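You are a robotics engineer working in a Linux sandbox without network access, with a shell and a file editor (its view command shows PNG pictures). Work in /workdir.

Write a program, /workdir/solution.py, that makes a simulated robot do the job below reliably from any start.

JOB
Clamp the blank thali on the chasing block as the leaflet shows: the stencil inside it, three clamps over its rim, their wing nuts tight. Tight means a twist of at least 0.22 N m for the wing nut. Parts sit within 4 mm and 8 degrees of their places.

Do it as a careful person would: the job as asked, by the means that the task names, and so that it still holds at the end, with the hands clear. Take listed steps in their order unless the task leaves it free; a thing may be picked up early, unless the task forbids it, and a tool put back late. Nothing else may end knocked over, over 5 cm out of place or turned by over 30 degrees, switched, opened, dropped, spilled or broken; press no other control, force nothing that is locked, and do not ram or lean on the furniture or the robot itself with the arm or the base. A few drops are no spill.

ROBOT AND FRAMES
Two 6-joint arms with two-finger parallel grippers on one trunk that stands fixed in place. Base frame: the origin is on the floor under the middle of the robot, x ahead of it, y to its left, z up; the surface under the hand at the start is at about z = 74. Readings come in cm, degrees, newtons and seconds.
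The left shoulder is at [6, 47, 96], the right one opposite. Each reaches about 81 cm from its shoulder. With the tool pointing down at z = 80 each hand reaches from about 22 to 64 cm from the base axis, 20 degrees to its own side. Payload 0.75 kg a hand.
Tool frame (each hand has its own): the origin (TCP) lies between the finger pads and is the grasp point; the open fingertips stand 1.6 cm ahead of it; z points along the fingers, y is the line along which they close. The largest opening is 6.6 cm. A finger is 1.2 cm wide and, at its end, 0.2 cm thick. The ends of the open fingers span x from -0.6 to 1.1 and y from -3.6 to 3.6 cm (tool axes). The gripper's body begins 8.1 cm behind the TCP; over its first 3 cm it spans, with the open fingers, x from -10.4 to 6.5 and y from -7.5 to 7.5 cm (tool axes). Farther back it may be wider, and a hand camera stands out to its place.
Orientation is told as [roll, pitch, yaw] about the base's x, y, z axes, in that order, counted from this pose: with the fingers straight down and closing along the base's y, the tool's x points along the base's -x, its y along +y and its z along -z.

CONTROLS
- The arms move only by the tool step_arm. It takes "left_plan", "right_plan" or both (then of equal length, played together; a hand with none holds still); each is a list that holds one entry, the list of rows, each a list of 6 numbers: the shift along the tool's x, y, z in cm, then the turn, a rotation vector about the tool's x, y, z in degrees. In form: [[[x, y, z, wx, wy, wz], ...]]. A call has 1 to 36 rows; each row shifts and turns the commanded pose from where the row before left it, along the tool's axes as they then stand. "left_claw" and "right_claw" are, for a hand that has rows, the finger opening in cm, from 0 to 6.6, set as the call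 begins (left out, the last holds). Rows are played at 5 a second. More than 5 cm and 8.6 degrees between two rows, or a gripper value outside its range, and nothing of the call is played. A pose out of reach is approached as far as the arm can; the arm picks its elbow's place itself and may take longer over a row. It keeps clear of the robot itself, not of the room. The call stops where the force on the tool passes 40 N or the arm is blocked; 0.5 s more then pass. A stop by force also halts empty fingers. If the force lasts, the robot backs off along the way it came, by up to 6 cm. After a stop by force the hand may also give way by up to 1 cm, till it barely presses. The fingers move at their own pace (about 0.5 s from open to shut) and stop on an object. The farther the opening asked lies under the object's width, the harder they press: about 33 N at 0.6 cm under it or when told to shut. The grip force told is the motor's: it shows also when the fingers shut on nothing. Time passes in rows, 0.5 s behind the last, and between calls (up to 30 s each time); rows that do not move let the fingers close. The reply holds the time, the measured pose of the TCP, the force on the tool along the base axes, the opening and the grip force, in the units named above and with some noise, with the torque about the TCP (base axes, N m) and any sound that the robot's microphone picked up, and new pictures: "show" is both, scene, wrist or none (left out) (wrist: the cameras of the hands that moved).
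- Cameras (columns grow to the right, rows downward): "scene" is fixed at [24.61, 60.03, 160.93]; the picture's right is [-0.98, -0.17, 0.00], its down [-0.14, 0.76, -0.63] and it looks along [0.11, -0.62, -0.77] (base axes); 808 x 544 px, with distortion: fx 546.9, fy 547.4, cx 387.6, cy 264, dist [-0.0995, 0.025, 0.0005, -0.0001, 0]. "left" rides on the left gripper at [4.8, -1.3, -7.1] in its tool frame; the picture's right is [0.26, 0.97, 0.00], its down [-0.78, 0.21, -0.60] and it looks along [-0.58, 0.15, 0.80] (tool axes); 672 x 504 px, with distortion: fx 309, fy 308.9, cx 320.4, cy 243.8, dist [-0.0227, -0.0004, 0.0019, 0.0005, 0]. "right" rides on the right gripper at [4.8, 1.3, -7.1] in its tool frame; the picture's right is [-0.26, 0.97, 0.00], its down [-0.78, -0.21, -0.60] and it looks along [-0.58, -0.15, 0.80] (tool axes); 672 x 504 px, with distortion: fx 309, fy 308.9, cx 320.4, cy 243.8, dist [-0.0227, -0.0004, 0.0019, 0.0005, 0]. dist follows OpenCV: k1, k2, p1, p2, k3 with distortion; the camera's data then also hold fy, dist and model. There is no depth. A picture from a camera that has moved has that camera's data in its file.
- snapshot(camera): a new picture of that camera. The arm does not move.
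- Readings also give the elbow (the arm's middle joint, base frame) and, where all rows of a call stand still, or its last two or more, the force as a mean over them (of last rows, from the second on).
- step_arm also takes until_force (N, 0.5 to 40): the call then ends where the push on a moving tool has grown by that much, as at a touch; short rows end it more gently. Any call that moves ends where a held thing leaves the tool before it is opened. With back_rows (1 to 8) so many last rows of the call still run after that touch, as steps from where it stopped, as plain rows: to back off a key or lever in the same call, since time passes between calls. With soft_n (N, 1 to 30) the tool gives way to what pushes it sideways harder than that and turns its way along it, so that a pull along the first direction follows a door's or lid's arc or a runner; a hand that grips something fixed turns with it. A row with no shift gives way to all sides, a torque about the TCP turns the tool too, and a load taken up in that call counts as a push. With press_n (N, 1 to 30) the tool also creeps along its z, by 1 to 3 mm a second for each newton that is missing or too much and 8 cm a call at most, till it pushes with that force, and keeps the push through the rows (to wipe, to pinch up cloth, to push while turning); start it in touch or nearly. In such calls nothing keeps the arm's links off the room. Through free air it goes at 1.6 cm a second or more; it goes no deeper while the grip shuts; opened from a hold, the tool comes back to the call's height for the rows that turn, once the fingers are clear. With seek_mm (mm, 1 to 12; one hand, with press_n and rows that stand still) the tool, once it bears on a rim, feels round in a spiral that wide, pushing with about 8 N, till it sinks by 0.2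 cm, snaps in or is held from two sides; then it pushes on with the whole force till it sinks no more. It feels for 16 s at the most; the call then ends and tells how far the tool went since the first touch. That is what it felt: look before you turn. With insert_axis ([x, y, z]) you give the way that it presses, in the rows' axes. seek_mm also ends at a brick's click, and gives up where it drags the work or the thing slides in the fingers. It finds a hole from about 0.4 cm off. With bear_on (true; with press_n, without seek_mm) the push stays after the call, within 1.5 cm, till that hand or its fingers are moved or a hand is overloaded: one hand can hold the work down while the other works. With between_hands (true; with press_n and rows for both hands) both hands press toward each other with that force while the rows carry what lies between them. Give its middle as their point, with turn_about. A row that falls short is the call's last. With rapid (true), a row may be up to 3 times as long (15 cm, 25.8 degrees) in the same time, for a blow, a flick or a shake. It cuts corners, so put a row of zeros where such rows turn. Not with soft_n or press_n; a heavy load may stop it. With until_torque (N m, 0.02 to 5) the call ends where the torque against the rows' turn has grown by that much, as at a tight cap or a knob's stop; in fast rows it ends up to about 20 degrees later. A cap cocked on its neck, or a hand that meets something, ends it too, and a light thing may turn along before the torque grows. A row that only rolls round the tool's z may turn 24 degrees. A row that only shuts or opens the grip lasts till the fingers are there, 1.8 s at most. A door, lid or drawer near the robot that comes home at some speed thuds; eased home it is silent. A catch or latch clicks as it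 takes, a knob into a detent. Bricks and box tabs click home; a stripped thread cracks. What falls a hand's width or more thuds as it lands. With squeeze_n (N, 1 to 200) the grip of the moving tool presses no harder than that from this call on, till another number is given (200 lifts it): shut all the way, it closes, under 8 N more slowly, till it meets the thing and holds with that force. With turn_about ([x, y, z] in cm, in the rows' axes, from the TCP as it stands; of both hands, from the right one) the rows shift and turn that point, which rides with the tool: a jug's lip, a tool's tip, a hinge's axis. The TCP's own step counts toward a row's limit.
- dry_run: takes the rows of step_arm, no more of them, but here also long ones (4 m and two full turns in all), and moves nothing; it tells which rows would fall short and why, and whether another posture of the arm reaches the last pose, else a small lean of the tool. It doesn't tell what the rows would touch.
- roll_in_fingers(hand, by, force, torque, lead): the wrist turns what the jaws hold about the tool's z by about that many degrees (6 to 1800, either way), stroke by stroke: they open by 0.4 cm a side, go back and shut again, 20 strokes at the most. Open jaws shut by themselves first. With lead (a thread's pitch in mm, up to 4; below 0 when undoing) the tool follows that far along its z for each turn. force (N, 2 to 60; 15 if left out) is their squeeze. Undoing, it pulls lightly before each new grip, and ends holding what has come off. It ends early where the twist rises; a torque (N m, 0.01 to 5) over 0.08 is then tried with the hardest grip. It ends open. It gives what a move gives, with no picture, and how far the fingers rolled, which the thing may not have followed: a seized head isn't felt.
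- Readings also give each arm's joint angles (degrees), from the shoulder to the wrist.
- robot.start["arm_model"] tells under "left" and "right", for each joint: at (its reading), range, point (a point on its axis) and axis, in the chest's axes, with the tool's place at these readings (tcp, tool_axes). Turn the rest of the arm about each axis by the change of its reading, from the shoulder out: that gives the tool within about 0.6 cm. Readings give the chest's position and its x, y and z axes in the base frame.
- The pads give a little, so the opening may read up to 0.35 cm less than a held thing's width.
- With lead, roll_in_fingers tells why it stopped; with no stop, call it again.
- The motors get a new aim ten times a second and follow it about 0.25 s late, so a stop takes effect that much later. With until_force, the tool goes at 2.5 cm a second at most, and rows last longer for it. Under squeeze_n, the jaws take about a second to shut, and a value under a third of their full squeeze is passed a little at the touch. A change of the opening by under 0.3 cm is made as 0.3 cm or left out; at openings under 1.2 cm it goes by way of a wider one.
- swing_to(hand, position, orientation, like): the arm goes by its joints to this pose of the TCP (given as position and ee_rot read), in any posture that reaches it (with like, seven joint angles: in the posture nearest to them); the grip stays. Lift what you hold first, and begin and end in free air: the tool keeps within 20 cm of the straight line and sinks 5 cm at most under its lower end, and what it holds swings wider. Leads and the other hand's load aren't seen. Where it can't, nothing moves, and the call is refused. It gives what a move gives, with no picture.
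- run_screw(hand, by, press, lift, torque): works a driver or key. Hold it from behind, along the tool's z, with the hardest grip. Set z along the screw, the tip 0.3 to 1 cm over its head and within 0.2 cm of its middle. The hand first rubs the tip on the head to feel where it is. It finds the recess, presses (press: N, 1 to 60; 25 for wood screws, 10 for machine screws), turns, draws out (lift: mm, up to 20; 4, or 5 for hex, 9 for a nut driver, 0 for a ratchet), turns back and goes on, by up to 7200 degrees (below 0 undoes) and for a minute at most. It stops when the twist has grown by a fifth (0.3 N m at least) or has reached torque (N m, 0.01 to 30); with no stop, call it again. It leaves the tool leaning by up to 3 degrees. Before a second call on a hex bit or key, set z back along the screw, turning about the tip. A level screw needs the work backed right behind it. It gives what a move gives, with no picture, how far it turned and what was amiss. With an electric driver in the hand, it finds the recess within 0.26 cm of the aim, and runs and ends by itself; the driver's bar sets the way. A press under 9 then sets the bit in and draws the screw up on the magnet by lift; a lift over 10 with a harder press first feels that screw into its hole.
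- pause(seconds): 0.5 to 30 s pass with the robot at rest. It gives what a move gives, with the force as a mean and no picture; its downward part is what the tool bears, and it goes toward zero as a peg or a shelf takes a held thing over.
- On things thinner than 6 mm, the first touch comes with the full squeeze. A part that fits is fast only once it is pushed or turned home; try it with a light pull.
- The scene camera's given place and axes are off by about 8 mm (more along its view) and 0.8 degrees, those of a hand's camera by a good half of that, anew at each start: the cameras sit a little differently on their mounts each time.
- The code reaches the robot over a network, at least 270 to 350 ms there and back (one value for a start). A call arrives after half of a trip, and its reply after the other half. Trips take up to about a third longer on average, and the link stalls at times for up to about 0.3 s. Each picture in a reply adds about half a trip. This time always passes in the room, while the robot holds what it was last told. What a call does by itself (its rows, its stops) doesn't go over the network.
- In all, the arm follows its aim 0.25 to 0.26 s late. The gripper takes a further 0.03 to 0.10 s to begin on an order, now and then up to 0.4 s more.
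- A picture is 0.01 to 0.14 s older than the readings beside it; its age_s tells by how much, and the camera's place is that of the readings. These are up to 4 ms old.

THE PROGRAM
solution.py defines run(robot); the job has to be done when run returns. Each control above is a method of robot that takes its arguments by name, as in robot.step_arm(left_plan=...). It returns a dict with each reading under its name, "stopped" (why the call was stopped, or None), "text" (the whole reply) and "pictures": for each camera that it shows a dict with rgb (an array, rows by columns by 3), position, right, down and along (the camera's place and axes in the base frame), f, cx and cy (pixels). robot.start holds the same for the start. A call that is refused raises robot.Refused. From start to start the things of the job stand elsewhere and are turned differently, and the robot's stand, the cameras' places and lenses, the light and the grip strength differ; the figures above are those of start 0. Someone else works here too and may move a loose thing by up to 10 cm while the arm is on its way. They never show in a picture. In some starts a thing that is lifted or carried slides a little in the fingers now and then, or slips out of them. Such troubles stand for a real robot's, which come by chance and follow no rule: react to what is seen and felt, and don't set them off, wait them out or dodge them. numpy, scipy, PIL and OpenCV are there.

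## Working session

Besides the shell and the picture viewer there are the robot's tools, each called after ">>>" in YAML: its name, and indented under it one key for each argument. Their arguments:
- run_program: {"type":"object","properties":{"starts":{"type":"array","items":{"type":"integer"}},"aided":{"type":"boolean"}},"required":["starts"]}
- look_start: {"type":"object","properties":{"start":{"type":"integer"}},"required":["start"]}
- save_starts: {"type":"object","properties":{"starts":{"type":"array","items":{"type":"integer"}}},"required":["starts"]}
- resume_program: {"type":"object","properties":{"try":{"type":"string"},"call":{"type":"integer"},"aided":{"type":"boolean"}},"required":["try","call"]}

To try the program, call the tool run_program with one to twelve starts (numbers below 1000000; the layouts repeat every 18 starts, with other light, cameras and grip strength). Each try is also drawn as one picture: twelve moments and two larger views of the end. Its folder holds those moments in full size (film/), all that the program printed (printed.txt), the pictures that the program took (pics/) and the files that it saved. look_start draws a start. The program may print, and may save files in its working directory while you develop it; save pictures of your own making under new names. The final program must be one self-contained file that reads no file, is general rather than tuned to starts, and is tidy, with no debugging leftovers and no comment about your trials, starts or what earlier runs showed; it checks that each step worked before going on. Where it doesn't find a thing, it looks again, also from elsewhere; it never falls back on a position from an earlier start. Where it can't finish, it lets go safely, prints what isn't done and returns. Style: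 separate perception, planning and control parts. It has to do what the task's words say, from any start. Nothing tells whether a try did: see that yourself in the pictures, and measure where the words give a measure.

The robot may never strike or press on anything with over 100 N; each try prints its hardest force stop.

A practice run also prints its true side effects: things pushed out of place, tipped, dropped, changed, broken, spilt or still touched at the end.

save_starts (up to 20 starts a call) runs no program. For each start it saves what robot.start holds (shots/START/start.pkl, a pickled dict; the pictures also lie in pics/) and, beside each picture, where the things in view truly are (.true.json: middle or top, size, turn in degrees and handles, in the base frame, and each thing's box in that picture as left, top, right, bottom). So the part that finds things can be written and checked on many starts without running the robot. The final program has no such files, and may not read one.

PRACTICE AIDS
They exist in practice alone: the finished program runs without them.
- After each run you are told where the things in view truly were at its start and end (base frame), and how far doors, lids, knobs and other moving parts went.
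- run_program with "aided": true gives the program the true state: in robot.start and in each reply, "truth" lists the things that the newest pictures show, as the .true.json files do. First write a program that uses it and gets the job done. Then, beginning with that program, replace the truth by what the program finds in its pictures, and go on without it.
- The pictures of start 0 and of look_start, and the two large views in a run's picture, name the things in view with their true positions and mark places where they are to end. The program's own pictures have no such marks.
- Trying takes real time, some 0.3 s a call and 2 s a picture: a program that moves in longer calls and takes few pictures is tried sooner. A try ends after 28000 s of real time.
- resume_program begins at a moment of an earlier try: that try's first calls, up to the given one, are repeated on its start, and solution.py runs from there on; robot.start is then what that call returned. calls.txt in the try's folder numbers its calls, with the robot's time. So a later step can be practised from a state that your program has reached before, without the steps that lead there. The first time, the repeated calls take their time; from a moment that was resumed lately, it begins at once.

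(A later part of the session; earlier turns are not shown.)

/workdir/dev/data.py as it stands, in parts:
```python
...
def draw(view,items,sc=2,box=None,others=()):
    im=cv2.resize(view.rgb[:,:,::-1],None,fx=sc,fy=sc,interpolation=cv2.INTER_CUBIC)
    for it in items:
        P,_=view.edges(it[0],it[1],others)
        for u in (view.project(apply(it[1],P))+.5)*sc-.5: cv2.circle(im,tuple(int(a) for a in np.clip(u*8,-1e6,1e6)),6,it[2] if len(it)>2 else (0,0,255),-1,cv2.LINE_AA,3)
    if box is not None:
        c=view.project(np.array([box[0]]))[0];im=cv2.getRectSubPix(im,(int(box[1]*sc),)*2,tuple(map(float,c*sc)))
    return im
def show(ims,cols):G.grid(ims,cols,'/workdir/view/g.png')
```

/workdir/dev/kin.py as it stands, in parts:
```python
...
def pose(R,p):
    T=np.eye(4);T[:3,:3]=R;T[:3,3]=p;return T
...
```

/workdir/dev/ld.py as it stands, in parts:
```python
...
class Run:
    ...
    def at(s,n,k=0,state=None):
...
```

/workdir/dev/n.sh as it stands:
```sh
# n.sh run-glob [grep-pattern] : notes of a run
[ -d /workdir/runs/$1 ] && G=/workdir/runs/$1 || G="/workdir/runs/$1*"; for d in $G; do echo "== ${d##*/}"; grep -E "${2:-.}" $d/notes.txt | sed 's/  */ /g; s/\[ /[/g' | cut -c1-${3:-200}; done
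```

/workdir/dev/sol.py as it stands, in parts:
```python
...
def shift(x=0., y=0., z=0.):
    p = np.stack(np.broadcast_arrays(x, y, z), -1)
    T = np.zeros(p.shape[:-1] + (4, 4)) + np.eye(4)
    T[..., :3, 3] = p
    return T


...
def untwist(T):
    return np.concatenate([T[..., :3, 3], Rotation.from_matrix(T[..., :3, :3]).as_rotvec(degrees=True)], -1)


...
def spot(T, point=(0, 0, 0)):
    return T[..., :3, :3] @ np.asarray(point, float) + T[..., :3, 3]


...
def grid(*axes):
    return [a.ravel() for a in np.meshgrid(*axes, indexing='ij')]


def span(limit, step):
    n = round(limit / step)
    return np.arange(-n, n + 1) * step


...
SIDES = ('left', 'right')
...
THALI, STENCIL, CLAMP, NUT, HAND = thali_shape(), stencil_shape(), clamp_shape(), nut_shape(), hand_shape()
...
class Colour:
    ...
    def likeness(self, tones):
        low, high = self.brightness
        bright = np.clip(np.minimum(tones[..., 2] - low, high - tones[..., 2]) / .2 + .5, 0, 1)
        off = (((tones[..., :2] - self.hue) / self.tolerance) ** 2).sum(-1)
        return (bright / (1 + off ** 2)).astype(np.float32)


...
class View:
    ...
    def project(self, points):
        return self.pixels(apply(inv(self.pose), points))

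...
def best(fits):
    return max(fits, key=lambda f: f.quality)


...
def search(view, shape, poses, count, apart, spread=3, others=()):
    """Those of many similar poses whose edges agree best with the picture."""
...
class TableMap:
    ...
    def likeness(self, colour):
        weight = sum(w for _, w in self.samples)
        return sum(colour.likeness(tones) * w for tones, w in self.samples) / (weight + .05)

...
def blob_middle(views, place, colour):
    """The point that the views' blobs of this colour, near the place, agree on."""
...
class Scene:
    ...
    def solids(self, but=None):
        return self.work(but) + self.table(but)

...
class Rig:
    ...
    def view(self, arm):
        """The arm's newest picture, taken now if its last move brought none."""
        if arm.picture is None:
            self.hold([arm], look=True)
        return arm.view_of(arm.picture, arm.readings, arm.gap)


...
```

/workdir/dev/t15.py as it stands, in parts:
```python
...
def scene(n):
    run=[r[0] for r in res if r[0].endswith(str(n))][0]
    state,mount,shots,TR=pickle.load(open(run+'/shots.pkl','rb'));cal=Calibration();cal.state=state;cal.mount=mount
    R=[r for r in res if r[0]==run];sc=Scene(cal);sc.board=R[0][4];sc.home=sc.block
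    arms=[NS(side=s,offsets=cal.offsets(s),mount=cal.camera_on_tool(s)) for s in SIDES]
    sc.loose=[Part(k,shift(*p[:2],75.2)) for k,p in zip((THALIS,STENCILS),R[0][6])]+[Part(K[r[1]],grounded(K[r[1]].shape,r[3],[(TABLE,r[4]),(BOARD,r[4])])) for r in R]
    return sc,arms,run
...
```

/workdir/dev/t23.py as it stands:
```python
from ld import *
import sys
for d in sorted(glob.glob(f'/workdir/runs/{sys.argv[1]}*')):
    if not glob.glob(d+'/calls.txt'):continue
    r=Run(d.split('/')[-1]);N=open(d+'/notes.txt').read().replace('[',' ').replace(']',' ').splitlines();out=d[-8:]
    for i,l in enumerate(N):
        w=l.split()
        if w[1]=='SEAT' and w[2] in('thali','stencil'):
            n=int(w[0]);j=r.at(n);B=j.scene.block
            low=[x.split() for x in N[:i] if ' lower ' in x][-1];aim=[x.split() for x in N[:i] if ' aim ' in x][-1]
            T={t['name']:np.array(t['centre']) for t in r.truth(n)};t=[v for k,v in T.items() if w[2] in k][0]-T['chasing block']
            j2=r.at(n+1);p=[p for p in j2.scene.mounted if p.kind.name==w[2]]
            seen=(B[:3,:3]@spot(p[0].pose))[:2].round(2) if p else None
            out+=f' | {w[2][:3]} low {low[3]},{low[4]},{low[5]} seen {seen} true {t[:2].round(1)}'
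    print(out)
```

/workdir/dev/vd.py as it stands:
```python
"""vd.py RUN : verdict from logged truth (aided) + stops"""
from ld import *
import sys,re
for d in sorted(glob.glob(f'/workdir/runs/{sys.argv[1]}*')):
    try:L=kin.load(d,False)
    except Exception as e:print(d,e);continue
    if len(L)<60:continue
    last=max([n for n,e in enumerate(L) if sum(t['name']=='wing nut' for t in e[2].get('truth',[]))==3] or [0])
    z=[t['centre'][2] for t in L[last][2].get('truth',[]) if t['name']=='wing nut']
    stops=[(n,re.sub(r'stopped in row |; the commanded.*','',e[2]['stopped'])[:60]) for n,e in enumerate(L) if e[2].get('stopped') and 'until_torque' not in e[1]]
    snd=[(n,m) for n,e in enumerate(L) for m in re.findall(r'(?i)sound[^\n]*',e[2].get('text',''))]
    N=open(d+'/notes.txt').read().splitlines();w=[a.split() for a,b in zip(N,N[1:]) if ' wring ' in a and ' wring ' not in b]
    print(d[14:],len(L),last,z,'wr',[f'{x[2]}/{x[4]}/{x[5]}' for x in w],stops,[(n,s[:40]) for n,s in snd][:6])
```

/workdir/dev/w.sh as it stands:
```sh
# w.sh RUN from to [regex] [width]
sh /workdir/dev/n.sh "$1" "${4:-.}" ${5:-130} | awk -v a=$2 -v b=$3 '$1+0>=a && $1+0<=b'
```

```bash
cd /workdir && sh dev/w.sh 027_start7 617 760 'pre|inspect|block|TROUBLE|down|gap|grip' 120 | head -70; echo; sh dev/w.sh 027_start32 0 60 'inspect' 130 | tail -n 14;  sh dev/w.sh 027_start32 535 640 'inspect|pre|TROUBLE' 130
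```

```text
621 pre 0.22 152 [-0.47 -0.1 -0.01]
621 TROUBLE the wing nut is no longer there
625 block 0.74 323 [-0.15 -0.04 0.01 0.02 0.16 0.1 ]
636 inspect wing nut [40.75 -15.75 81.07] 0.15 [42.5 -14.89 80.24] 16.32
640 inspect wing nut [25. 17. 76.15] 0.75 [24.9 17.93 75.13] 87.72
642 pre 0.21 158 [-0.39 -0.11 0.02]
642 TROUBLE the wing nut is no longer there
646 block 0.77 320 [-0.07 -0.09 0.02 -0.29 0.01 -0.12]
657 inspect wing nut [40.5 -15.75 81.08] 0.15 [42.89 -14.84 80.72] 32.61
661 inspect wing nut [24.75 17.25 76.15] 0.77 [24.9 17.94 75.13] 87.70
663 pre 0.80 156 [-0.49 -0.14 -0.03]
669 down [-0.09 0.1 -0.18]
670 gap 1.04 1.07
680 inspect wing nut [35.62 9.45 77.07] 0.62 [35.95 9.26 75.41] 0.79
682 pre 0.81 154 [-0.27 0.15 -0.02]
686 down [-0.13 0.07 -0.15]
687 gap 1.02 1.07
688 grip 0.77 102 1.00 [0.11 0.05 0.1 -1.4 1.87 0.85]
689 TROUBLE stopped on the way: stopped in row 8 (right hand): the held thing left the tool; the commanded pose is now t
692 block 0.66 555 [-0.02 -0.08 0.05 -0.2 0.36 -0.09]
703 inspect wing nut [40.5 -15.75 81.08] 0.20 [41.57 -15.16 79.78] 5.42
707 inspect wing nut [36.5 12.25 76.15] 0.63 [36.47 12.27 75.4 ] 0.47
710 pre 0.24 158 [0.23 -0.07 -0.01]
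710 TROUBLE the wing nut is no longer there
714 block 0.66 583 [-0.14 0.07 0.05 0.28 0.3 0.03]
725 inspect wing nut [40.25 -15.75 81.07] 0.27 [39.76 -15.47 79.7 ] 4.74
729 inspect wing nut [36.5 12.25 76.15] 0.54 [36.48 12.25 75.31] 1.10
730 inspect wing nut [36.5 12.25 76.15] 0.57 [36.48 12.23 75.29] 0.60
731 inspect wing nut [36.5 12.25 76.15] 0.59 [36.48 12.21 75.31] 0.56
734 pre 0.33 150 [-0.02 -0. -0.02]
734 TROUBLE the wing nut is no longer there
738 block 0.69 584 [-0.14 0.04 0.05 0.21 0.25 -0. ]
749 inspect wing nut [40.25 -15.75 81.06] 0.25 [39.74 -15.58 79.67] 2.47
753 inspect wing nut [36.5 12.25 76.15] 0.68 [36.5 12.2 75.31] 1.37
756 pre 0.26 158 [0.01 0.01 -0. ]
756 TROUBLE the wing nut is no longer there
760 block 0.69 582 [-0.11 0.01 0.03 0.16 0.29 0.05]

== 027_start32
28 inspect thali [45.75 27.75 75.92] 0.97 [45.8 27.83 75.25] 0.14
32 inspect stencil [47.25 -32.25 75.92] 0.94 [47.33 -32.41 75.47] 0.17
35 inspect clamp [36. -37. 75.72] 0.77 [36.05 -38.92 74.39] 28.59
38 inspect clamp [24. -34.5 75.72] 0.74 [26.14 -33.74 75.02] 89.60
42 inspect wing nut [25.25 9.5 75.72] 0.75 [24.4 10.11 75.09] 95.27
45 inspect wing nut [25.5 18.5 75.72] 0.00 [27.08 20.72 80.09] 13.92
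48 inspect wing nut [30.25 30.25 75.72] 0.62 [30.54 31.05 75.04] 87.23
52 inspect wing nut [27.25 -41.75 75.72] 0.00 [28.97 -43.62 73.75] 136.59
56 inspect wing nut [28.25 28. 75.72] 0.79 [30.58 31.02 75.1 ] 89.77
542 pre 0.06 105 [-0.35 -0.03 -0.01]
542 TROUBLE the wing nut is no longer there
558 inspect wing nut [42. -15.75 81.08] 0.22 [45.82 -14.77 82.34] 66.99
561 inspect wing nut [50.5 -10.75 81.08] 0.19 [49.93 -10.85 79.91] 6.74
565 inspect wing nut [25.25 18.75 75.72] 0.08 [27.87 18.65 77.95] 105.92
569 inspect wing nut [50.75 -5. 81.08] 0.25 [48.71 -3.09 81.48] 46.42
578 inspect wing nut [50.75 -9.25 81.08] 0.25 [51.8 -8.04 81.3 ] 116.95
581 inspect wing nut [50.75 -5. 81.08] 0.28 [51. -2.96 79.91] 41.03
585 inspect wing nut [25.25 18.75 75.72] 0.01 [26.95 21.32 79.94] 88.13
588 inspect wing nut [49.25 -2. 81.08] 0.11 [48.42 -0.69 84.62] 101.60
588 TROUBLE no wing nut within reach
604 inspect wing nut [41.75 -15.75 81.07] 0.22 [44.68 -15.23 80.56] 20.44
607 inspect wing nut [50.25 -11. 81.07] 0.22 [50.41 -10.36 79.97] 6.33
611 inspect wing nut [25.25 18.5 75.72] 0.01 [25.91 21.7 79.61] 100.91
614 inspect wing nut [28.25 28. 75.72] 0.23 [29.44 28.96 74.21] 92.91
625 inspect wing nut [25.25 18.5 75.72] 0.01 [26.64 19.53 79.8 ] 82.66
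629 inspect wing nut [50.75 -5. 81.07] 0.21 [49.74 -2.78 81.01] 49.64
632 inspect wing nut [50.75 -10. 81.07] 0.27 [51.9 -9.08 79.89] 34.27
635 inspect wing nut [48.25 -1. 81.07] 0.22 [47.16 -0.23 80.92] 40.22
635 TROUBLE no wing nut within reach
```

```bash
cd /workdir/dev && grep -n "def draw" -A14 data.py; grep -n "def show" -A10 data.py; cat > t35.py <<'E'
from t25 import *
r=Run('027_start7');ims=[]
for n,st in ((621,620),(710,707),(734,731)):
    j=r.at(st,k=9);part=[p for p in j.scene.loose][0];v=r.view(n,state=st)
    ims.append(draw(v,[(NUT,part.pose)],.8))
r=Run('027_start32')
for n in (43,44,45):
    v=r.view(n);ims.append(draw(v,[(NUT,shift(25.25,18.5,75))],.8))
show(ims,3)
E
python3 t35.py
```

```text
11:def draw(view,items,sc=2,box=None,others=()):
12-    im=cv2.resize(view.rgb[:,:,::-1],None,fx=sc,fy=sc,interpolation=cv2.INTER_CUBIC)
13-    for it in items:
14-        P,_=view.edges(it[0],it[1],others)
15-        for u in (view.project(apply(it[1],P))+.5)*sc-.5: cv2.circle(im,tuple(int(a) for a in np.clip(u*8,-1e6,1e6)),6,it[2] if len(it)>2 else (0,0,255),-1,cv2.LINE_AA,3)
16-    if box is not None:
17-        c=view.project(np.array([box[0]]))[0];im=cv2.getRectSubPix(im,(int(box[1]*sc),)*2,tuple(map(float,c*sc)))
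18-    return im
19-def show(ims,cols):G.grid(ims,cols,'/workdir/view/g.png')
19:def show(ims,cols):G.grid(ims,cols,'/workdir/view/g.png')
```

View /workdir/view/g.png

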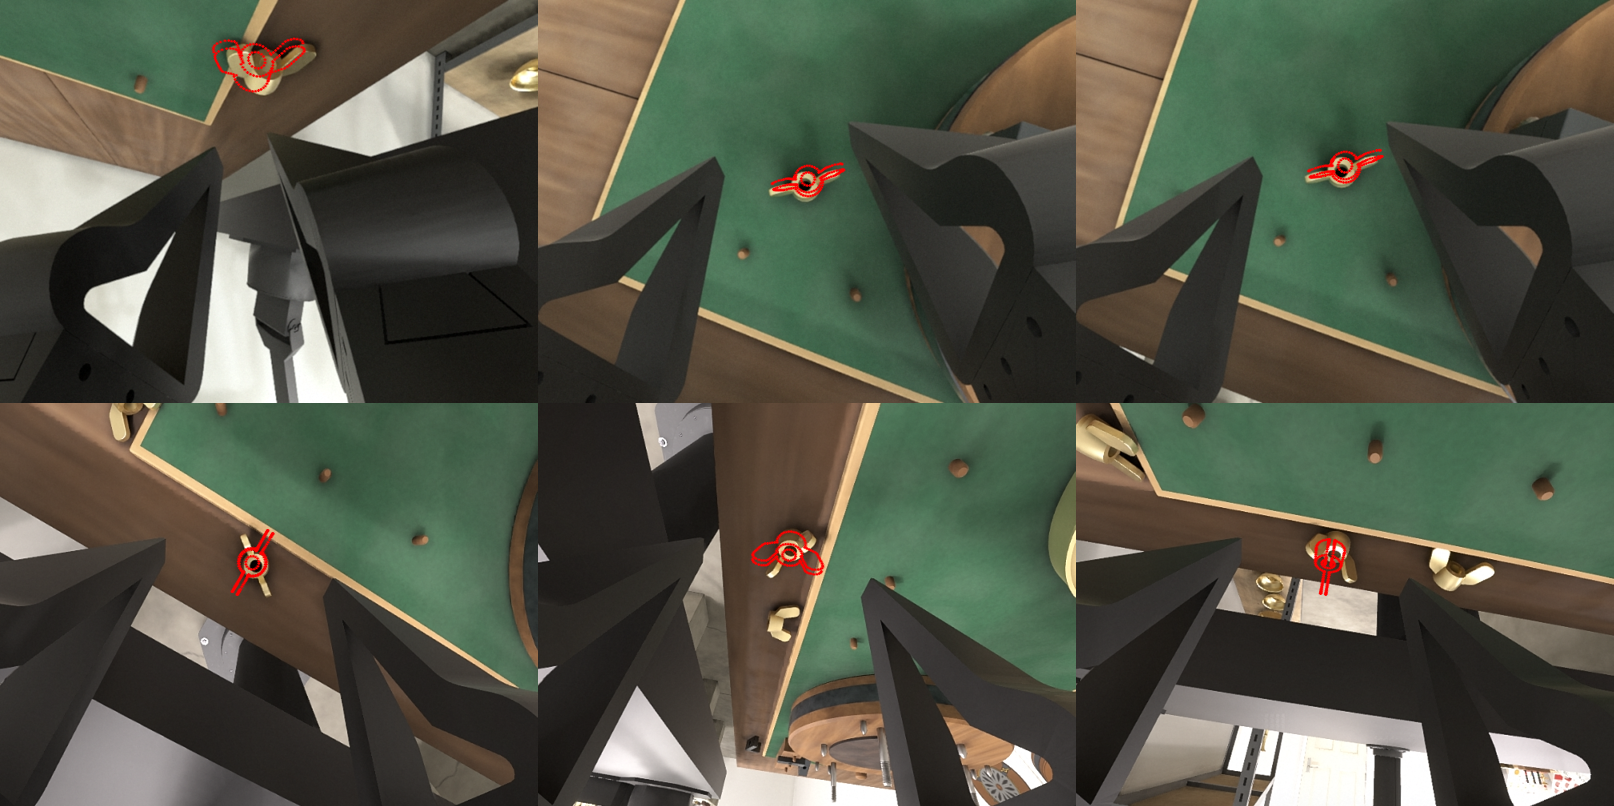

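```bash
cd /workdir/dev && cat > t35.py <<'E'
from t25 import *
r=Run('027_start7');ims=[]
for n,st in ((621,620),(642,640),(710,707),(734,731),(756,753),(778,775)):
    j=r.at(st,k=9);part=[p for p in j.scene.loose][0];v=r.view(n,state=st);j.scene.loose=[];t=time.time()
    poses=shift(*grid(span(.8,.1),span(.8,.1),span(.3,.3)))@part.pose
    G=search(v,NUT,poses,4,.25,2)
    for sl in (((.3,.3,.08),(1,1,2)),((.3,.3,.2),(2,2,4))):
        f=best(fit([v],NUT,g,(5,3,2,2),sl,j.scene.solids(),shift(*part.middle)) for g in G)
        print(n,round(f.quality,2),spot(f.pose,NUT.middle)-part.middle,untwist(f.pose@inv(part.pose))[3:],end=' | ')
    print(round(time.time()-t,1))
    if n in (621,710,734):ims.append(draw(v,[(NUT,f.pose)],3,(part.middle,170)))
r=Run('027_start32');V=[r.view(n) for n in (43,44,45)];j=r.at(45)
p=np.array([25.5,18.5,75.72]);print(blob_middle(V,p,BRASS))
for v in V:
    L=BRASS.likeness(v.tones);c=v.project(p[None])[0]
    ims.append(cv2.resize(cv2.getRectSubPix(cv2.cvtColor((L*255).astype(np.uint8),cv2.COLOR_GRAY2BGR),(255,255),tuple(map(float,c))),None,fx=2,fy=2))
show(ims,3)
E
python3 t35.py
```

```text
621 0.79 [-0.56 -0.11  0.03] [1.45 1.1  0.13] | 621 0.8 [-0.58 -0.01 -0.04] [1.98 1.48 0.61] | 0.3
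642 0.78 [-0.51 -0.15  0.02] [1.49 0.62 0.54] | 642 0.78 [-0.52 -0.12 -0.01] [2.07 0.69 0.67] | 0.3
710 0.71 [-0.41  0.08  0.  ] [-0.25  0.64  0.29] | 710 0.71 [-0.4   0.08 -0.03] [-0.21  1.04  0.31] | 0.3
734 0.7 [-0.37  0.12 -0.  ] [-0.43  0.79  0.09] | 734 0.7 [-0.38  0.12  0.07] [-0.48  0.94  0.12] | 0.3
756 0.69 [-0.42  0.06 -0.03] [ 0.28 -0.13 -0.08] | 756 0.69 [-0.43  0.05  0.03] [ 0.59 -0.19 -0.03] | 0.3
778 0.73 [-0.38  0.07 -0.03] [-0.26  0.09  0.29] | 778 0.73 [-0.39  0.07  0.03] [-0.45 -0.22  0.3 ] | 0.3
[26.65 21.1  81.54]
```

View /workdir/view/g.png

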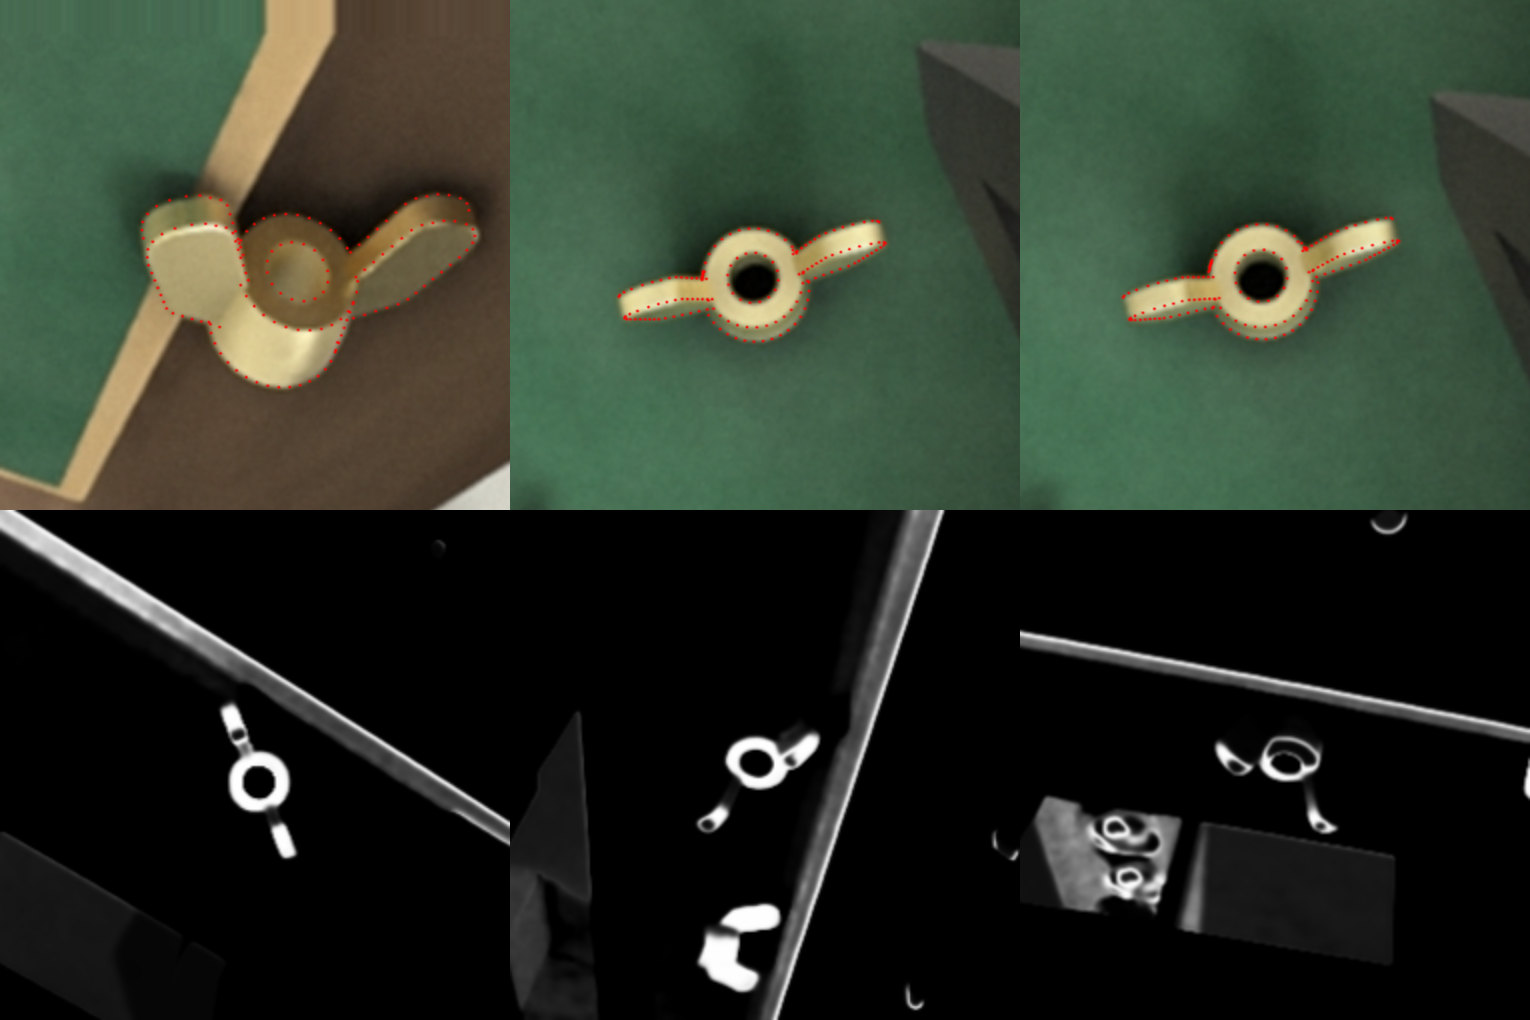

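```bash
cd /workdir/dev && python3 vd.py 027 2>&1 | cut -c1-260 | head -60
```

```text
027_start13 739 738 [84.1, 84.1, 84.1] wr ['36/1.63/0.60', '44/1.66/0.60', '32/1.74/0.62'] [(59, '8 (left hand): the held thing left the tool'), (261, '7 (left hand): the held thing left the tool')] []
027_start17 813 812 [84.1, 84.1, 84.1] wr ['34/1.63/0.66', '50/1.63/0.61', '52/1.54/0.60'] [] []
027_start30 844 843 [84.1, 84.1, 84.1] wr ['56/1.62/0.61', '44/1.73/0.63', '58/1.65/0.68'] [(241, '5 (right hand): the held thing left the tool'), (515, '9 (left hand): the held thing left the tool')] []
027_start32 1062 1061 [75.2, 84.1, 84.1] wr ['40/1.67/0.62', '38/1.56/0.63'] [] []
027_start44 827 826 [84.1, 84.1, 84.1] wr ['36/1.72/0.61', '52/1.69/0.65', '30/1.64/0.61'] [] []
027_start46 659 658 [84.1, 84.1, 84.1] wr ['62/1.66/0.60', '34/1.63/0.61', '26/1.63/0.60'] [] []
027_start5 776 775 [84.1, 84.1, 84.1] wr ['40/1.61/0.62', '40/1.64/0.61', '36/1.67/0.64'] [] []
027_start7 898 897 [84.1, 76.4, 84.1] wr ['34/1.68/0.68', '34/1.66/0.63'] [(279, '6 (left hand): the held thing left the tool'), (689, '8 (right hand): the held thing left the tool')] []
027_start9 731 730 [84.1, 84.1, 84.1] wr ['32/1.54/0.60', '34/1.60/0.61', '24/1.63/0.61'] [(149, '3 (left hand): the force on the tool passed its limit at 40 '), (557, '5 (left hand): the held thing left the tool')] []
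```

```bash
cd /workdir/dev && python3 t23.py 027 2>&1 | cut -c1-200; sh w.sh 027_start44 222 320 'PLAN|REST|mount|grip|pre|TROUBLE|gap|inspect' 150;  sh w.sh 027_start44 630 700 'PLAN|REST|mount|grip|pre|TROUBLE|gap' 150
```

```text
_start13 | tha low 0.01,-0.08,0.13 seen [ 0.05 -0.08] true [ 0.  -0.1] | ste low 0.07,0.02,0.15 seen [-0.02  0.01] true [0. 0.]
_start17 | tha low 0.08,0.06,0.53 seen [-0.03  0.12] true [-0.1  0.1] | ste low 0.08,0.05,0.15 seen [0.09 0.15] true [0.1 0.1]
_start30 | tha low 0.16,-0.09,0.09 seen [0.23 0.01] true [0.2 0. ] | ste low 0.02,0.04,0.14 seen [0.01 0.03] true [0. 0.]
_start32 | tha low 0.01,0.01,0.09 seen [-0.11 -0.09] true [-0.1 -0.1] | ste low 0.08,0.01,0.14 seen None true [0. 0.]
_start44 | tha low 0.02,-0.14,-0.09 seen [-0.09 -0.01] true [-0.1 -0.1] | ste low 0.07,-0.,0.2 seen [0.05 0.01] true [0. 0.]
_start46 | tha low 0.07,-0.03,0.11 seen [ 0.09 -0.06] true [ 0.1 -0.1] | ste low 0.15,0.12,0.13 seen [0.14 0.17] true [0.1 0.2]
7_start5 | tha low 0.16,-0.1,1.1 seen [ 0.2  -0.09] true [0.1 0.1] | ste low 0.05,0.16,0.15 seen [-0.05  0.15] true [0.  0.1]
7_start7 | tha low 0.09,-0.11,0.12 seen [0.04 0.19] true [0.1 0.2] | ste low 0.02,0.05,0.13 seen [-0.03 -0.03] true [0. 0.]
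7_start9 | tha low 0.01,0.02,0.1 seen [-0.03 -0.08] true [0. 0.] | ste low 0.23,0.08,0.11 seen [0.18 0.1 ] true [0.2 0.1]
224 gap 4.11 4.20
225 grip 0.73 123 4.11 [0.04 -0.01 0.01 0.04 0.47 0.36]
225 REST 8.82
226 grip 0.73 122 4.11 [0. 0.01 0.01 -0.06 0.15 -0.22]
232 inspect wing nut [46.72 25.33 76.05] 0.78 [46.24 24.17 76.17] 95.88
232 PLAN wing nut left 6.95 seated False move [0. 0. -0.] at [46.58 25.32 75.93] 95.88 width 1.07 shown 0.86 leans 36.55 51.78
233 pre 0.87 124 [0.09 0.19 0.09]
236 gap 0.99 1.07
237 grip 0.78 125 0.99 [-0.01 -0.12 0.04 -0.3 0.34 3.24]
237 REST 4.09
238 grip 0.72 125 0.99 [0.02 -0.03 -0.08 0.63 0.25 0.16]
244 inspect wing nut [45.88 8.17 76.65] 0.57 [45.98 8.1 75.27] 0.32
245 inspect wing nut [45.88 8.17 76.65] 0.58 [45.99 8.08 75.28] 0.23
245 PLAN wing nut right 6.09 seated True move [-1.42 -3.42 -44.98] at [45.99 8.07 76.31] 0.23 width 1.07 shown 0.82 leans 40.34 40.25
253 gaps [0.73, 0.73]
260 PLAN wing nut right 3.78 seated True move [0. 0. 0.] at [45.99 8.07 76.31] 0.23 width 1.07 shown 0.75 leans 40.34 40.25
261 pre 0.03 156 [0.03 -0.04 0.01]
261 TROUBLE the wing nut is no longer there
275 inspect wing nut [52. 8.75 75.69] 0.61 [51.8 8.81 75.26] 0.89
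275 PLAN wing nut left 8.07 seated False move [0. -0. -0.] at [51.82 8.8 76.32] 0.89 width 1.07 shown 0.68 leans 22.90 22.90
276 pre 0.84 156 [0.06 0.07 0.04]
280 gap 0.99 1.07
281 grip 0.79 102 0.99 [0.04 0.01 -0.09 2.49 0.8 0.03]
281 REST 3.55
282 grip 0.78 101 0.99 [-0.01 0. 0.02 0.02 -0.12 0.01]
288 inspect wing nut [45.93 7.22 76.64] 0.62 [45.94 7.2 75.32] 0.77
288 PLAN wing nut left 10.04 seated False move [0. -0. -0.] at [45.96 7.19 76.32] 0.77 width 1.07 shown 0.68 leans 23.61 23.61
289 pre 0.83 156 [0.07 0.03 0.05]
294 gap 0.99 1.07
295 grip 0.74 102 0.99 [0.12 -0.01 0.04 2.8 -3.09 0.99]
295 REST 3.52
296 grip 0.79 102 0.99 [-0.01 0.01 0.01 0.13 0.2 0.13]
302 inspect wing nut [45.8 7.33 76.52] 0.61 [45.77 7.28 75.29] 1.14
302 PLAN wing nut right 11.80 seated True move [0. -0. -0.] at [34.29 5.22 74.75] 95.30 width 1.07 shown 0.73 leans 23.21 74.79
304 pre 0.78 153 [0.02 0.07 0.19]
308 gap 0.99 1.07
309 grip 0.70 119 0.99 [0.1 0.07 -0.03 -0.11 0.15 -0.65]
309 mount 7.22 0
310 grip 0.77 129 0.99 [0.06 -0.01 0.08 3.45 3.49 2.01]
313 grip 0.76 128 0.99 [0.01 0.01 -0.01 1.07 -0.51 0.56]
639 PLAN wing nut left 10.74 seated False move [0. 0. 0.] at [35.52 18.04 74.87] 133.97 width 1.20 shown 0.52 leans 46.14 5.52
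641 pre 0.28 157 [0.05 -0.33 0.02]
641 TROUBLE the wing nut is no longer there
662 PLAN wing nut left 6.54 seated False move [0. 0. 0.] at [35.32 17.78 74.73] 95.79 width 1.07 shown 0.80 leans 46.44 48.79
663 pre 0.73 131 [-0.09 0.04 0.02]
669 gap 0.99 1.07
670 grip 0.76 127 0.99 [0.21 -0.02 0.09 -12.59 2.61 4.48]
670 REST 3.99
672 grip 0.80 125 0.99 [-0.01 -0.02 0.01 -1.1 -0.52 -0.48]
678 PLAN wing nut left 6.12 seated False move [0. 0. 0.] at [46.11 8.15 76.32] 0.63 width 1.07 shown 0.68 leans 27.56 27.56
679 pre 0.84 150 [-0.1 -0.11 0.01]
684 gap 0.99 1.07
685 grip 0.81 98 0.99 [0.02 -0.02 -0.09 -2.58 -0.28 -2.08]
685 REST 3.53
686 grip 0.82 98 0.99 [-0.01 -0. 0.02 -0.29 0.05 -0.15]
692 PLAN wing nut left 6.46 seated True move [0. 0. 0.] at [45.97 8.08 76.32] 0.47 width 1.07 shown 0.82 leans 55.51 55.08
693 pre 0.73 104 [-0.01 -0.06 0.1 ]
696 gap 0.99 1.07
697 grip 0.79 121 0.99 [0.18 -0.02 0.08 -0.99 0.2 1.55]
697 mount 5.37 2
698 grip 0.70 126 0.99 [0.16 -0. 0.07 0.57 -1.35 1.43]
```

```bash
cd /workdir/dev && sh w.sh 027_start9 130 165 '.' 160; python3 - <<'E'
from ld import *
r=Run('027_start9')
for n in range(144,151):print(n,[(s,r.L[n][2][s+'_ft_force'],r.L[n][2][s+'_finger_gap']) for s in SIDES])
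E
sh w.sh 027_start5 70 100 'lower|aim|SEAT' 120 | head -24
```

```text
130 lower 0 [0.06 -0.07 1.24] [0.01 -0.07] 1.96
131 lower 0 [0.03 -0.06 0.78] [0.01 -0.07] 1.96
132 lower 0 [0.01 -0.05 0.39] [0.01 -0.07] 1.96
133 lower 0 [0.03 -0.03 0.06] [0.01 -0.07] 1.96
137 SEAT clamp 0.69 [-0.11 -0.11 -0.07 -1.8 -0.49 0.48]
137 PLAN clamp right 9.56 seated True move [0.08 0.09 -30.03] at [20.88 -23.15 74.56] 28.01 width 5.30 shown 0.88 leans 28.01 0.37
137 STROKE [0.08 0.09 -0.06 0. 0. -30.03] [0.08 0.09 -0.06 0. 0. -30.03] [np.float64(8.0), np.float64(8.0)]
139 block 0.79 186 [0.05 0.15 -0.04 0.21 0.19 -0.01]
142 handle [0.01 0.01 -0.15]
143 block 0.72 538 [0.06 -0.05 -0.07 -0.35 0.18 0.12]
146 handle [-0.02 -0.05 -0.27]
147 gaps [0.72, 0.72]
148 turned None [0.59 0.46 0.07 0. 0. 9.99] [-22.9, 22.2, 6.3] [3.9, -21.0, 4.4]
149 turned stopped in row 3 (left hand): the force on the tool passed its limit at 40 N (the readings are from after the stop); the commanded pose is now the me
154 block 0.70 428 [-0.07 -0.12 -0.03 -0.04 0.5 -0.07]
154 stroke [0.64 0.4 0.07 0. 0. 10.06] [0.76 0.02 0.07 0. 0. -19.94]
154 STROKE [-0.7 -0.28 -0.07 0. 0. -10.06] [-0.7 -0.28 -0.07 0. 0. -10.06] [np.float64(8.0), np.float64(16.0)]
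156 block 0.73 403 [-0.06 0.02 0.04 0.23 0.27 -0.29]
159 handle [-0.13 0.12 -0.19]
160 block 0.83 230 [-0.07 0.01 0.01 0.27 0.18 0.07]
163 handle [0.03 -0.08 0.03]
164 gaps [0.72, 0.72]
165 turned None [0.64 0.38 0.07 0. 0. 9.72] [-21.4, 17.9, 5.0] [17.0, -6.0, 0.7]
144 [('left', [7.0, -10.7, -2.3], 3.17), ('right', [1.5, 1.3, 3.8], 3.15)]
145 [('left', [5.7, -10.3, -2.8], 3.17), ('right', [1.4, 0.9, 4.9], 3.15)]
146 [('left', [3.4, -6.2, -2.3], 3.17), ('right', [7.1, 6.7, -2.3], 3.15)]
147 [('left', [3.7, -6.9, 1.0], 0.72), ('right', [7.9, 7.5, 0.2], 0.72)]
148 [('left', [-22.9, 22.2, 6.3], 0.72), ('right', [3.9, -21.0, 4.4], 0.72)]
149 [('left', [3.8, -3.6, 5.0], 0.74), ('right', [3.9, 5.3, 3.2], 0.72)]
150 [('left', [0.8, -1.3, 1.8], 0.74), ('right', [2.8, 2.9, 5.5], 0.72)]
70 lower 1 [-0.06 -0.18 1.66] [0.06 0.11] 0.19
71 lower 2 [-0.07 -0.06 1.37] [0.1 0.23] 0.22
72 lower 0 [0.04 0.05 1.11] [0.15 0.28] 0.22
73 lower 0 [0.06 0.06 1.1 ] [0.13 0.24] 0.22
74 lower 1 [0.14 -0.03 1.14] [0.09 0.2 ] 0.22
75 lower 2 [0.16 -0.1 1.1 ] [-0.01 0.22] 0.20
79 SEAT thali 0.95 [0.21 -0.08 0.14 0.19 0.41 0. ]
88 aim 0.64 32 [0.12 0.09 0.06] [-0.32 -0.25 6.1 -0.7 0.68 -0.66]
91 aim 0.63 26 [0.01 0.02 0.09] [-0.03 -0.17 2.57 -0.18 0.12 0.59]
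92 lower 0 [-0.18 -0. 1.77] [0. 0.] 2.24
93 lower 0 [0.03 -0.14 1.25] [0.13 0. ] 2.24
94 lower 0 [0. 0.02 0.58] [0.1 0.1] 2.24
95 lower 0 [0.05 0.16 0.15] [0.1 0.09] 2.24
99 SEAT stencil 0.94 [0.15 0.05 0.14 0.01 0.15 -0.59]
```

```bash
cd /workdir/dev && grep -h -E "turned" ../runs/027_start*/notes.txt | sed 's/  */ /g; s/\[ /[/g' | cut -c1-110 | awk 'NR<=60'; sh w.sh 027_start9 165 200 'turned|stroke|STROKE|PLAN' 140
```

```text
212 turned None [0.56 1.06 0.06 0. 0. 7.26] [-21.1, 22.3, 3.1] [1.6, -23.2, 4.9]
213 turned None [-0.12 0.07 0.06 0. 0. -1.97] [-16.9, 19.5, 1.0] [3.1, -17.7, 0.4]
447 turned None [0.85 -0.61 -0.07 0. 0. -11.51] [3.9, 22.0, 4.5] [-22.3, -14.2, 6.9]
448 turned None [0.29 -0.43 -0.07 0. 0. 1.85] [0.9, 19.9, 3.4] [-16.2, -14.6, 5.9]
142 turned None [0.81 -0.34 -0. 0. 0. -9.32] [-2.8, 18.3, 1.2] [-27.8, -13.9, 5.3]
143 turned None [0.34 -0.42 -0. 0. 0. -1.16] [1.1, 17.4, -0.2] [-27.7, -14.0, 2.6]
185 turned None [0.47 -2.26 -0.01 0. 0. -11.78] [-5.4, 25.8, 2.8] [-26.3, -24.1, 4.8]
186 turned None [-0.54 -0.4 -0.01 0. 0. 0.2 ] [-3.8, 23.7, 2.9] [16.7, 0.4, 1.4]
187 turned None [-0.5 -0.29 -0.01 0. 0. 0.33] [18.7, -14.1, -7.9] [-14.3, -23.4, 3.6]
204 turned None [0.42 0.14 0.04 0. 0. -9.69] [0.5, 13.1, -1.2] [-24.6, -6.6, 5.6]
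205 turned None [-0.09 -0.44 0.04 0. 0. 0.3 ] [0.2, 17.3, -0.3] [-25.4, -9.1, 6.6]
268 turned None [-2.36 1.28 0. 0. 0. -12.43] [-4.8, 26.1, 3.3] [-14.2, -16.6, 4.9]
269 turned None [0.31 0.4 0. 0. 0. 1.48] [-7.2, 28.8, 1.9] [17.7, 2.1, 0.8]
287 turned None [0.63 1.78 0.01 0. 0. -11.81] [2.4, 22.4, 2.2] [-27.4, -18.2, 6.2]
288 turned None [0.44 -0.1 0.01 0. 0. 3.35] [0.3, 23.8, 2.5] [-20.4, -17.2, 2.5]
289 turned None [0.25 -0.28 0.01 0. 0. 2.98] [18.9, -22.4, -5.9] [19.8, 6.1, 2.7]
445 turned None [-0.2 0.28 0.05 0. 0. -8.3 ] [-1.0, 15.6, -0.1] [-23.3, -7.9, 4.4]
446 turned None [0.41 0.1 0.05 0. 0. -0.95] [-0.8, 18.4, 0.9] [-25.9, -8.2, 4.4]
162 turned None [0.35 -0.22 0.03 0. 0. 10.3 ] [-31.9, 13.0, 4.9] [25.3, 6.9, -3.5]
163 turned None [0.46 0.14 0.03 0. 0. -2.48] [-29.6, 12.5, 2.2] [21.6, 5.7, -3.7]
184 turned None [0.89 0.06 0.05 0. 0. 8.65] [-29.8, 14.0, 6.8] [20.8, 4.2, -2.3]
185 turned None [0.19 0.2 0.05 0. 0. -0.84] [-28.6, 10.1, 3.7] [-3.8, -15.1, 1.3]
205 turned None [0.93 1.44 0.06 0. 0. 9.35] [-28.3, 24.0, 6.1] [-7.3, -23.4, 4.2]
206 turned None [-0.21 0.66 0.06 0. 0. 1.4 ] [16.2, -7.9, 0.5] [-8.7, -26.7, 5.2]
207 turned None [-0.16 0.61 0.06 0. 0. 1.2 ] [-23.4, 25.0, 5.0] [24.6, 12.8, -0.8]
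226 turned None [0.04 -1.04 0.11 0. 0. 7.45] [0.4, -12.5, -5.2] [-4.3, -9.1, 0.4]
227 turned None [0.15 0.35 0.11 0. 0. -3.04] [-19.1, 8.4, 2.3] [-11.0, -15.3, 0.2]
228 turned None [0.14 0.38 0.11 0. 0. -3.09] [13.5, -15.7, -4.9] [6.6, 10.3, -0.1]
299 turned None [0.22 0.54 0.1 0. 0. -0.95] [23.1, -21.3, -0.3] [15.9, 6.0, 0.7]
479 turned None [-1.19 -0.47 0.02 0. 0. -8.95] [-9.6, 14.8, -2.2] [-21.1, -4.9, 1.3]
480 turned None [0.29 0.28 0.02 0. 0. 1.06] [-10.7, 20.8, -3.6] [-23.3, -7.8, 2.5]
499 turned None [-0.23 0.45 0.02 0. 0. -9.91] [22.3, -7.3, -0.4] [-23.5, -10.9, 2.6]
500 turned None [0.54 -0.06 0.02 0. 0. 0.66] [21.8, -6.5, -1.1] [-27.8, -15.3, 4.0]
227 turned None [-0.3 -2.12 -0.01 0. 0. -8.92] [-3.6, 27.9, 2.1] [-13.3, -20.3, 2.9]
228 turned None [-0.3 -0.11 -0.01 0. 0. 0.33] [-2.7, 27.9, 2.1] [18.5, 5.6, 1.2]
405 turned None [-0.35 0.03 0.03 0. 0. 9.18] [-21.9, 10.9, -0.3] [0.9, -11.5, 0.3]
406 turned None [0.24 -0.1 0.03 0. 0. 0.34] [-25.8, 15.6, 1.2] [0.6, -15.0, -0.3]
127 turned None [1.02 -1.25 0.06 0. 0. -11.27] [-1.3, 20.9, 3.2] [-25.2, -17.1, 6.3]
128 turned None [0.14 -0.52 0.06 0. 0. -0.13] [-5.6, 27.4, 5.6] [9.9, 5.5, 4.4]
183 turned None [0.23 -0.33 0.1 0. 0. 9.95] [-25.7, 13.3, 5.3] [-3.3, -16.9, 0.6]
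184 turned None [0.46 0.13 0.1 0. 0. -0.95] [-29.0, 16.2, 3.5] [-6.5, -21.2, -0.4]
254 turned None [0.79 1.27 0.14 0. 0. 8.24] [-21.7, 22.2, 8.0] [-0.1, -20.0, 2.5]
255 turned None [0.05 0.42 0.14 0. 0. 0.73] [2.0, 1.6, -0.7] [-2.4, -25.0, 5.1]
488 turned None [0.05 0.25 0.01 0. 0. -8.45] [1.4, 13.9, -1.8] [-26.1, -9.5, 2.0]
489 turned None [0.42 -0. 0.01 0. 0. -0.62] [-1.5, 20.0, -1.0] [-26.4, -9.2, 2.4]
174 turned None [-0.1 0.05 0.04 0. 0. 10.69] [-23.5, 18.2, 3.4] [21.2, 0.7, -3.9]
175 turned None [0.38 -0.01 0.04 0. 0. -1.73] [-23.0, 19.0, 3.1] [6.0, -11.9, 3.6]
140 turned None [0.6 -0.28 0.02 0. 0. 10.04] [-25.5, 15.3, 6.7] [21.1, 2.7, -0.7]
141 turned None [0.36 0.14 0.02 0. 0. 0.23] [-28.7, 16.3, 5.0] [-5.5, -21.6, 3.0]
158 turned None [0.43 2.02 0.1 0. 0. 10.72] [-21.7, 24.0, 5.5] [-2.7, -22.4, 3.2]
159 turned None [-0.49 0.55 0.1 0. 0. 0.01] [-11.0, 18.0, 4.2] [-3.6, -24.8, 4.4]
160 turned None [-0.36 -0.13 0.1 0. 0. -1.73] [17.6, -5.1, -2.5] [9.4, 5.8, -0.1]
203 turned None [1.87 0.95 0.04 0. 0. -10.38] [-10.5, 32.0, 7.7] [-21.1, -21.9, 6.1]
204 turned None [1.04 0.05 0.04 0. 0. -2.73] [-6.5, 29.5, 5.0] [-6.9, -19.3, -2.9]
205 turned None [0.72 -0.04 0.04 0. 0. -1.07] [-4.4, 30.9, 2.2] [20.2, -3.1, 3.2]
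223 turned None [0.79 -0.32 0.06 0. 0. -9.59] [0.8, 17.4, 0.2] [-25.1, -14.6, 5.7]
224 turned None [0.51 -0.48 0.06 0. 0. -2.23] [-2.1, 25.2, 2.1] [-25.0, -14.3, 3.1]
225 turned None [0.49 -0.5 0.06 0. 0. -1.97] [3.8, 25.6, 0.6] [-13.3, -10.4, 10.1]
242 turned None [0.48 -2.41 0.07 0. 0. -12.42] [-5.5, 28.6, 2.9] [-22.6, -23.4, 6.8]
243 turned None [-0.71 -0.43 0.07 0. 0. 0.72] [-5.2, 26.6, 0.6] [12.0, -1.5, 0.5]
165 turned None [0.64 0.38 0.07 0. 0. 9.72] [-21.4, 17.9, 5.0] [17.0, -6.0, 0.7]
166 turned None [-0.09 0.26 0.07 0. 0. -2.84] [-18.1, 18.0, 3.3] [4.0, -17.4, 4.5]
171 stroke [-0.13 0.27 0.06 0. 0. -2.52] [0.02 0.3 0.06 0. 0. -32.52]
171 PLAN clamp right 8.40 seated True move [0. 0. 0.] at [20.88 -23.15 74.56] 28.01 width 5.30 shown 0.88 leans 28.01 0.37
```

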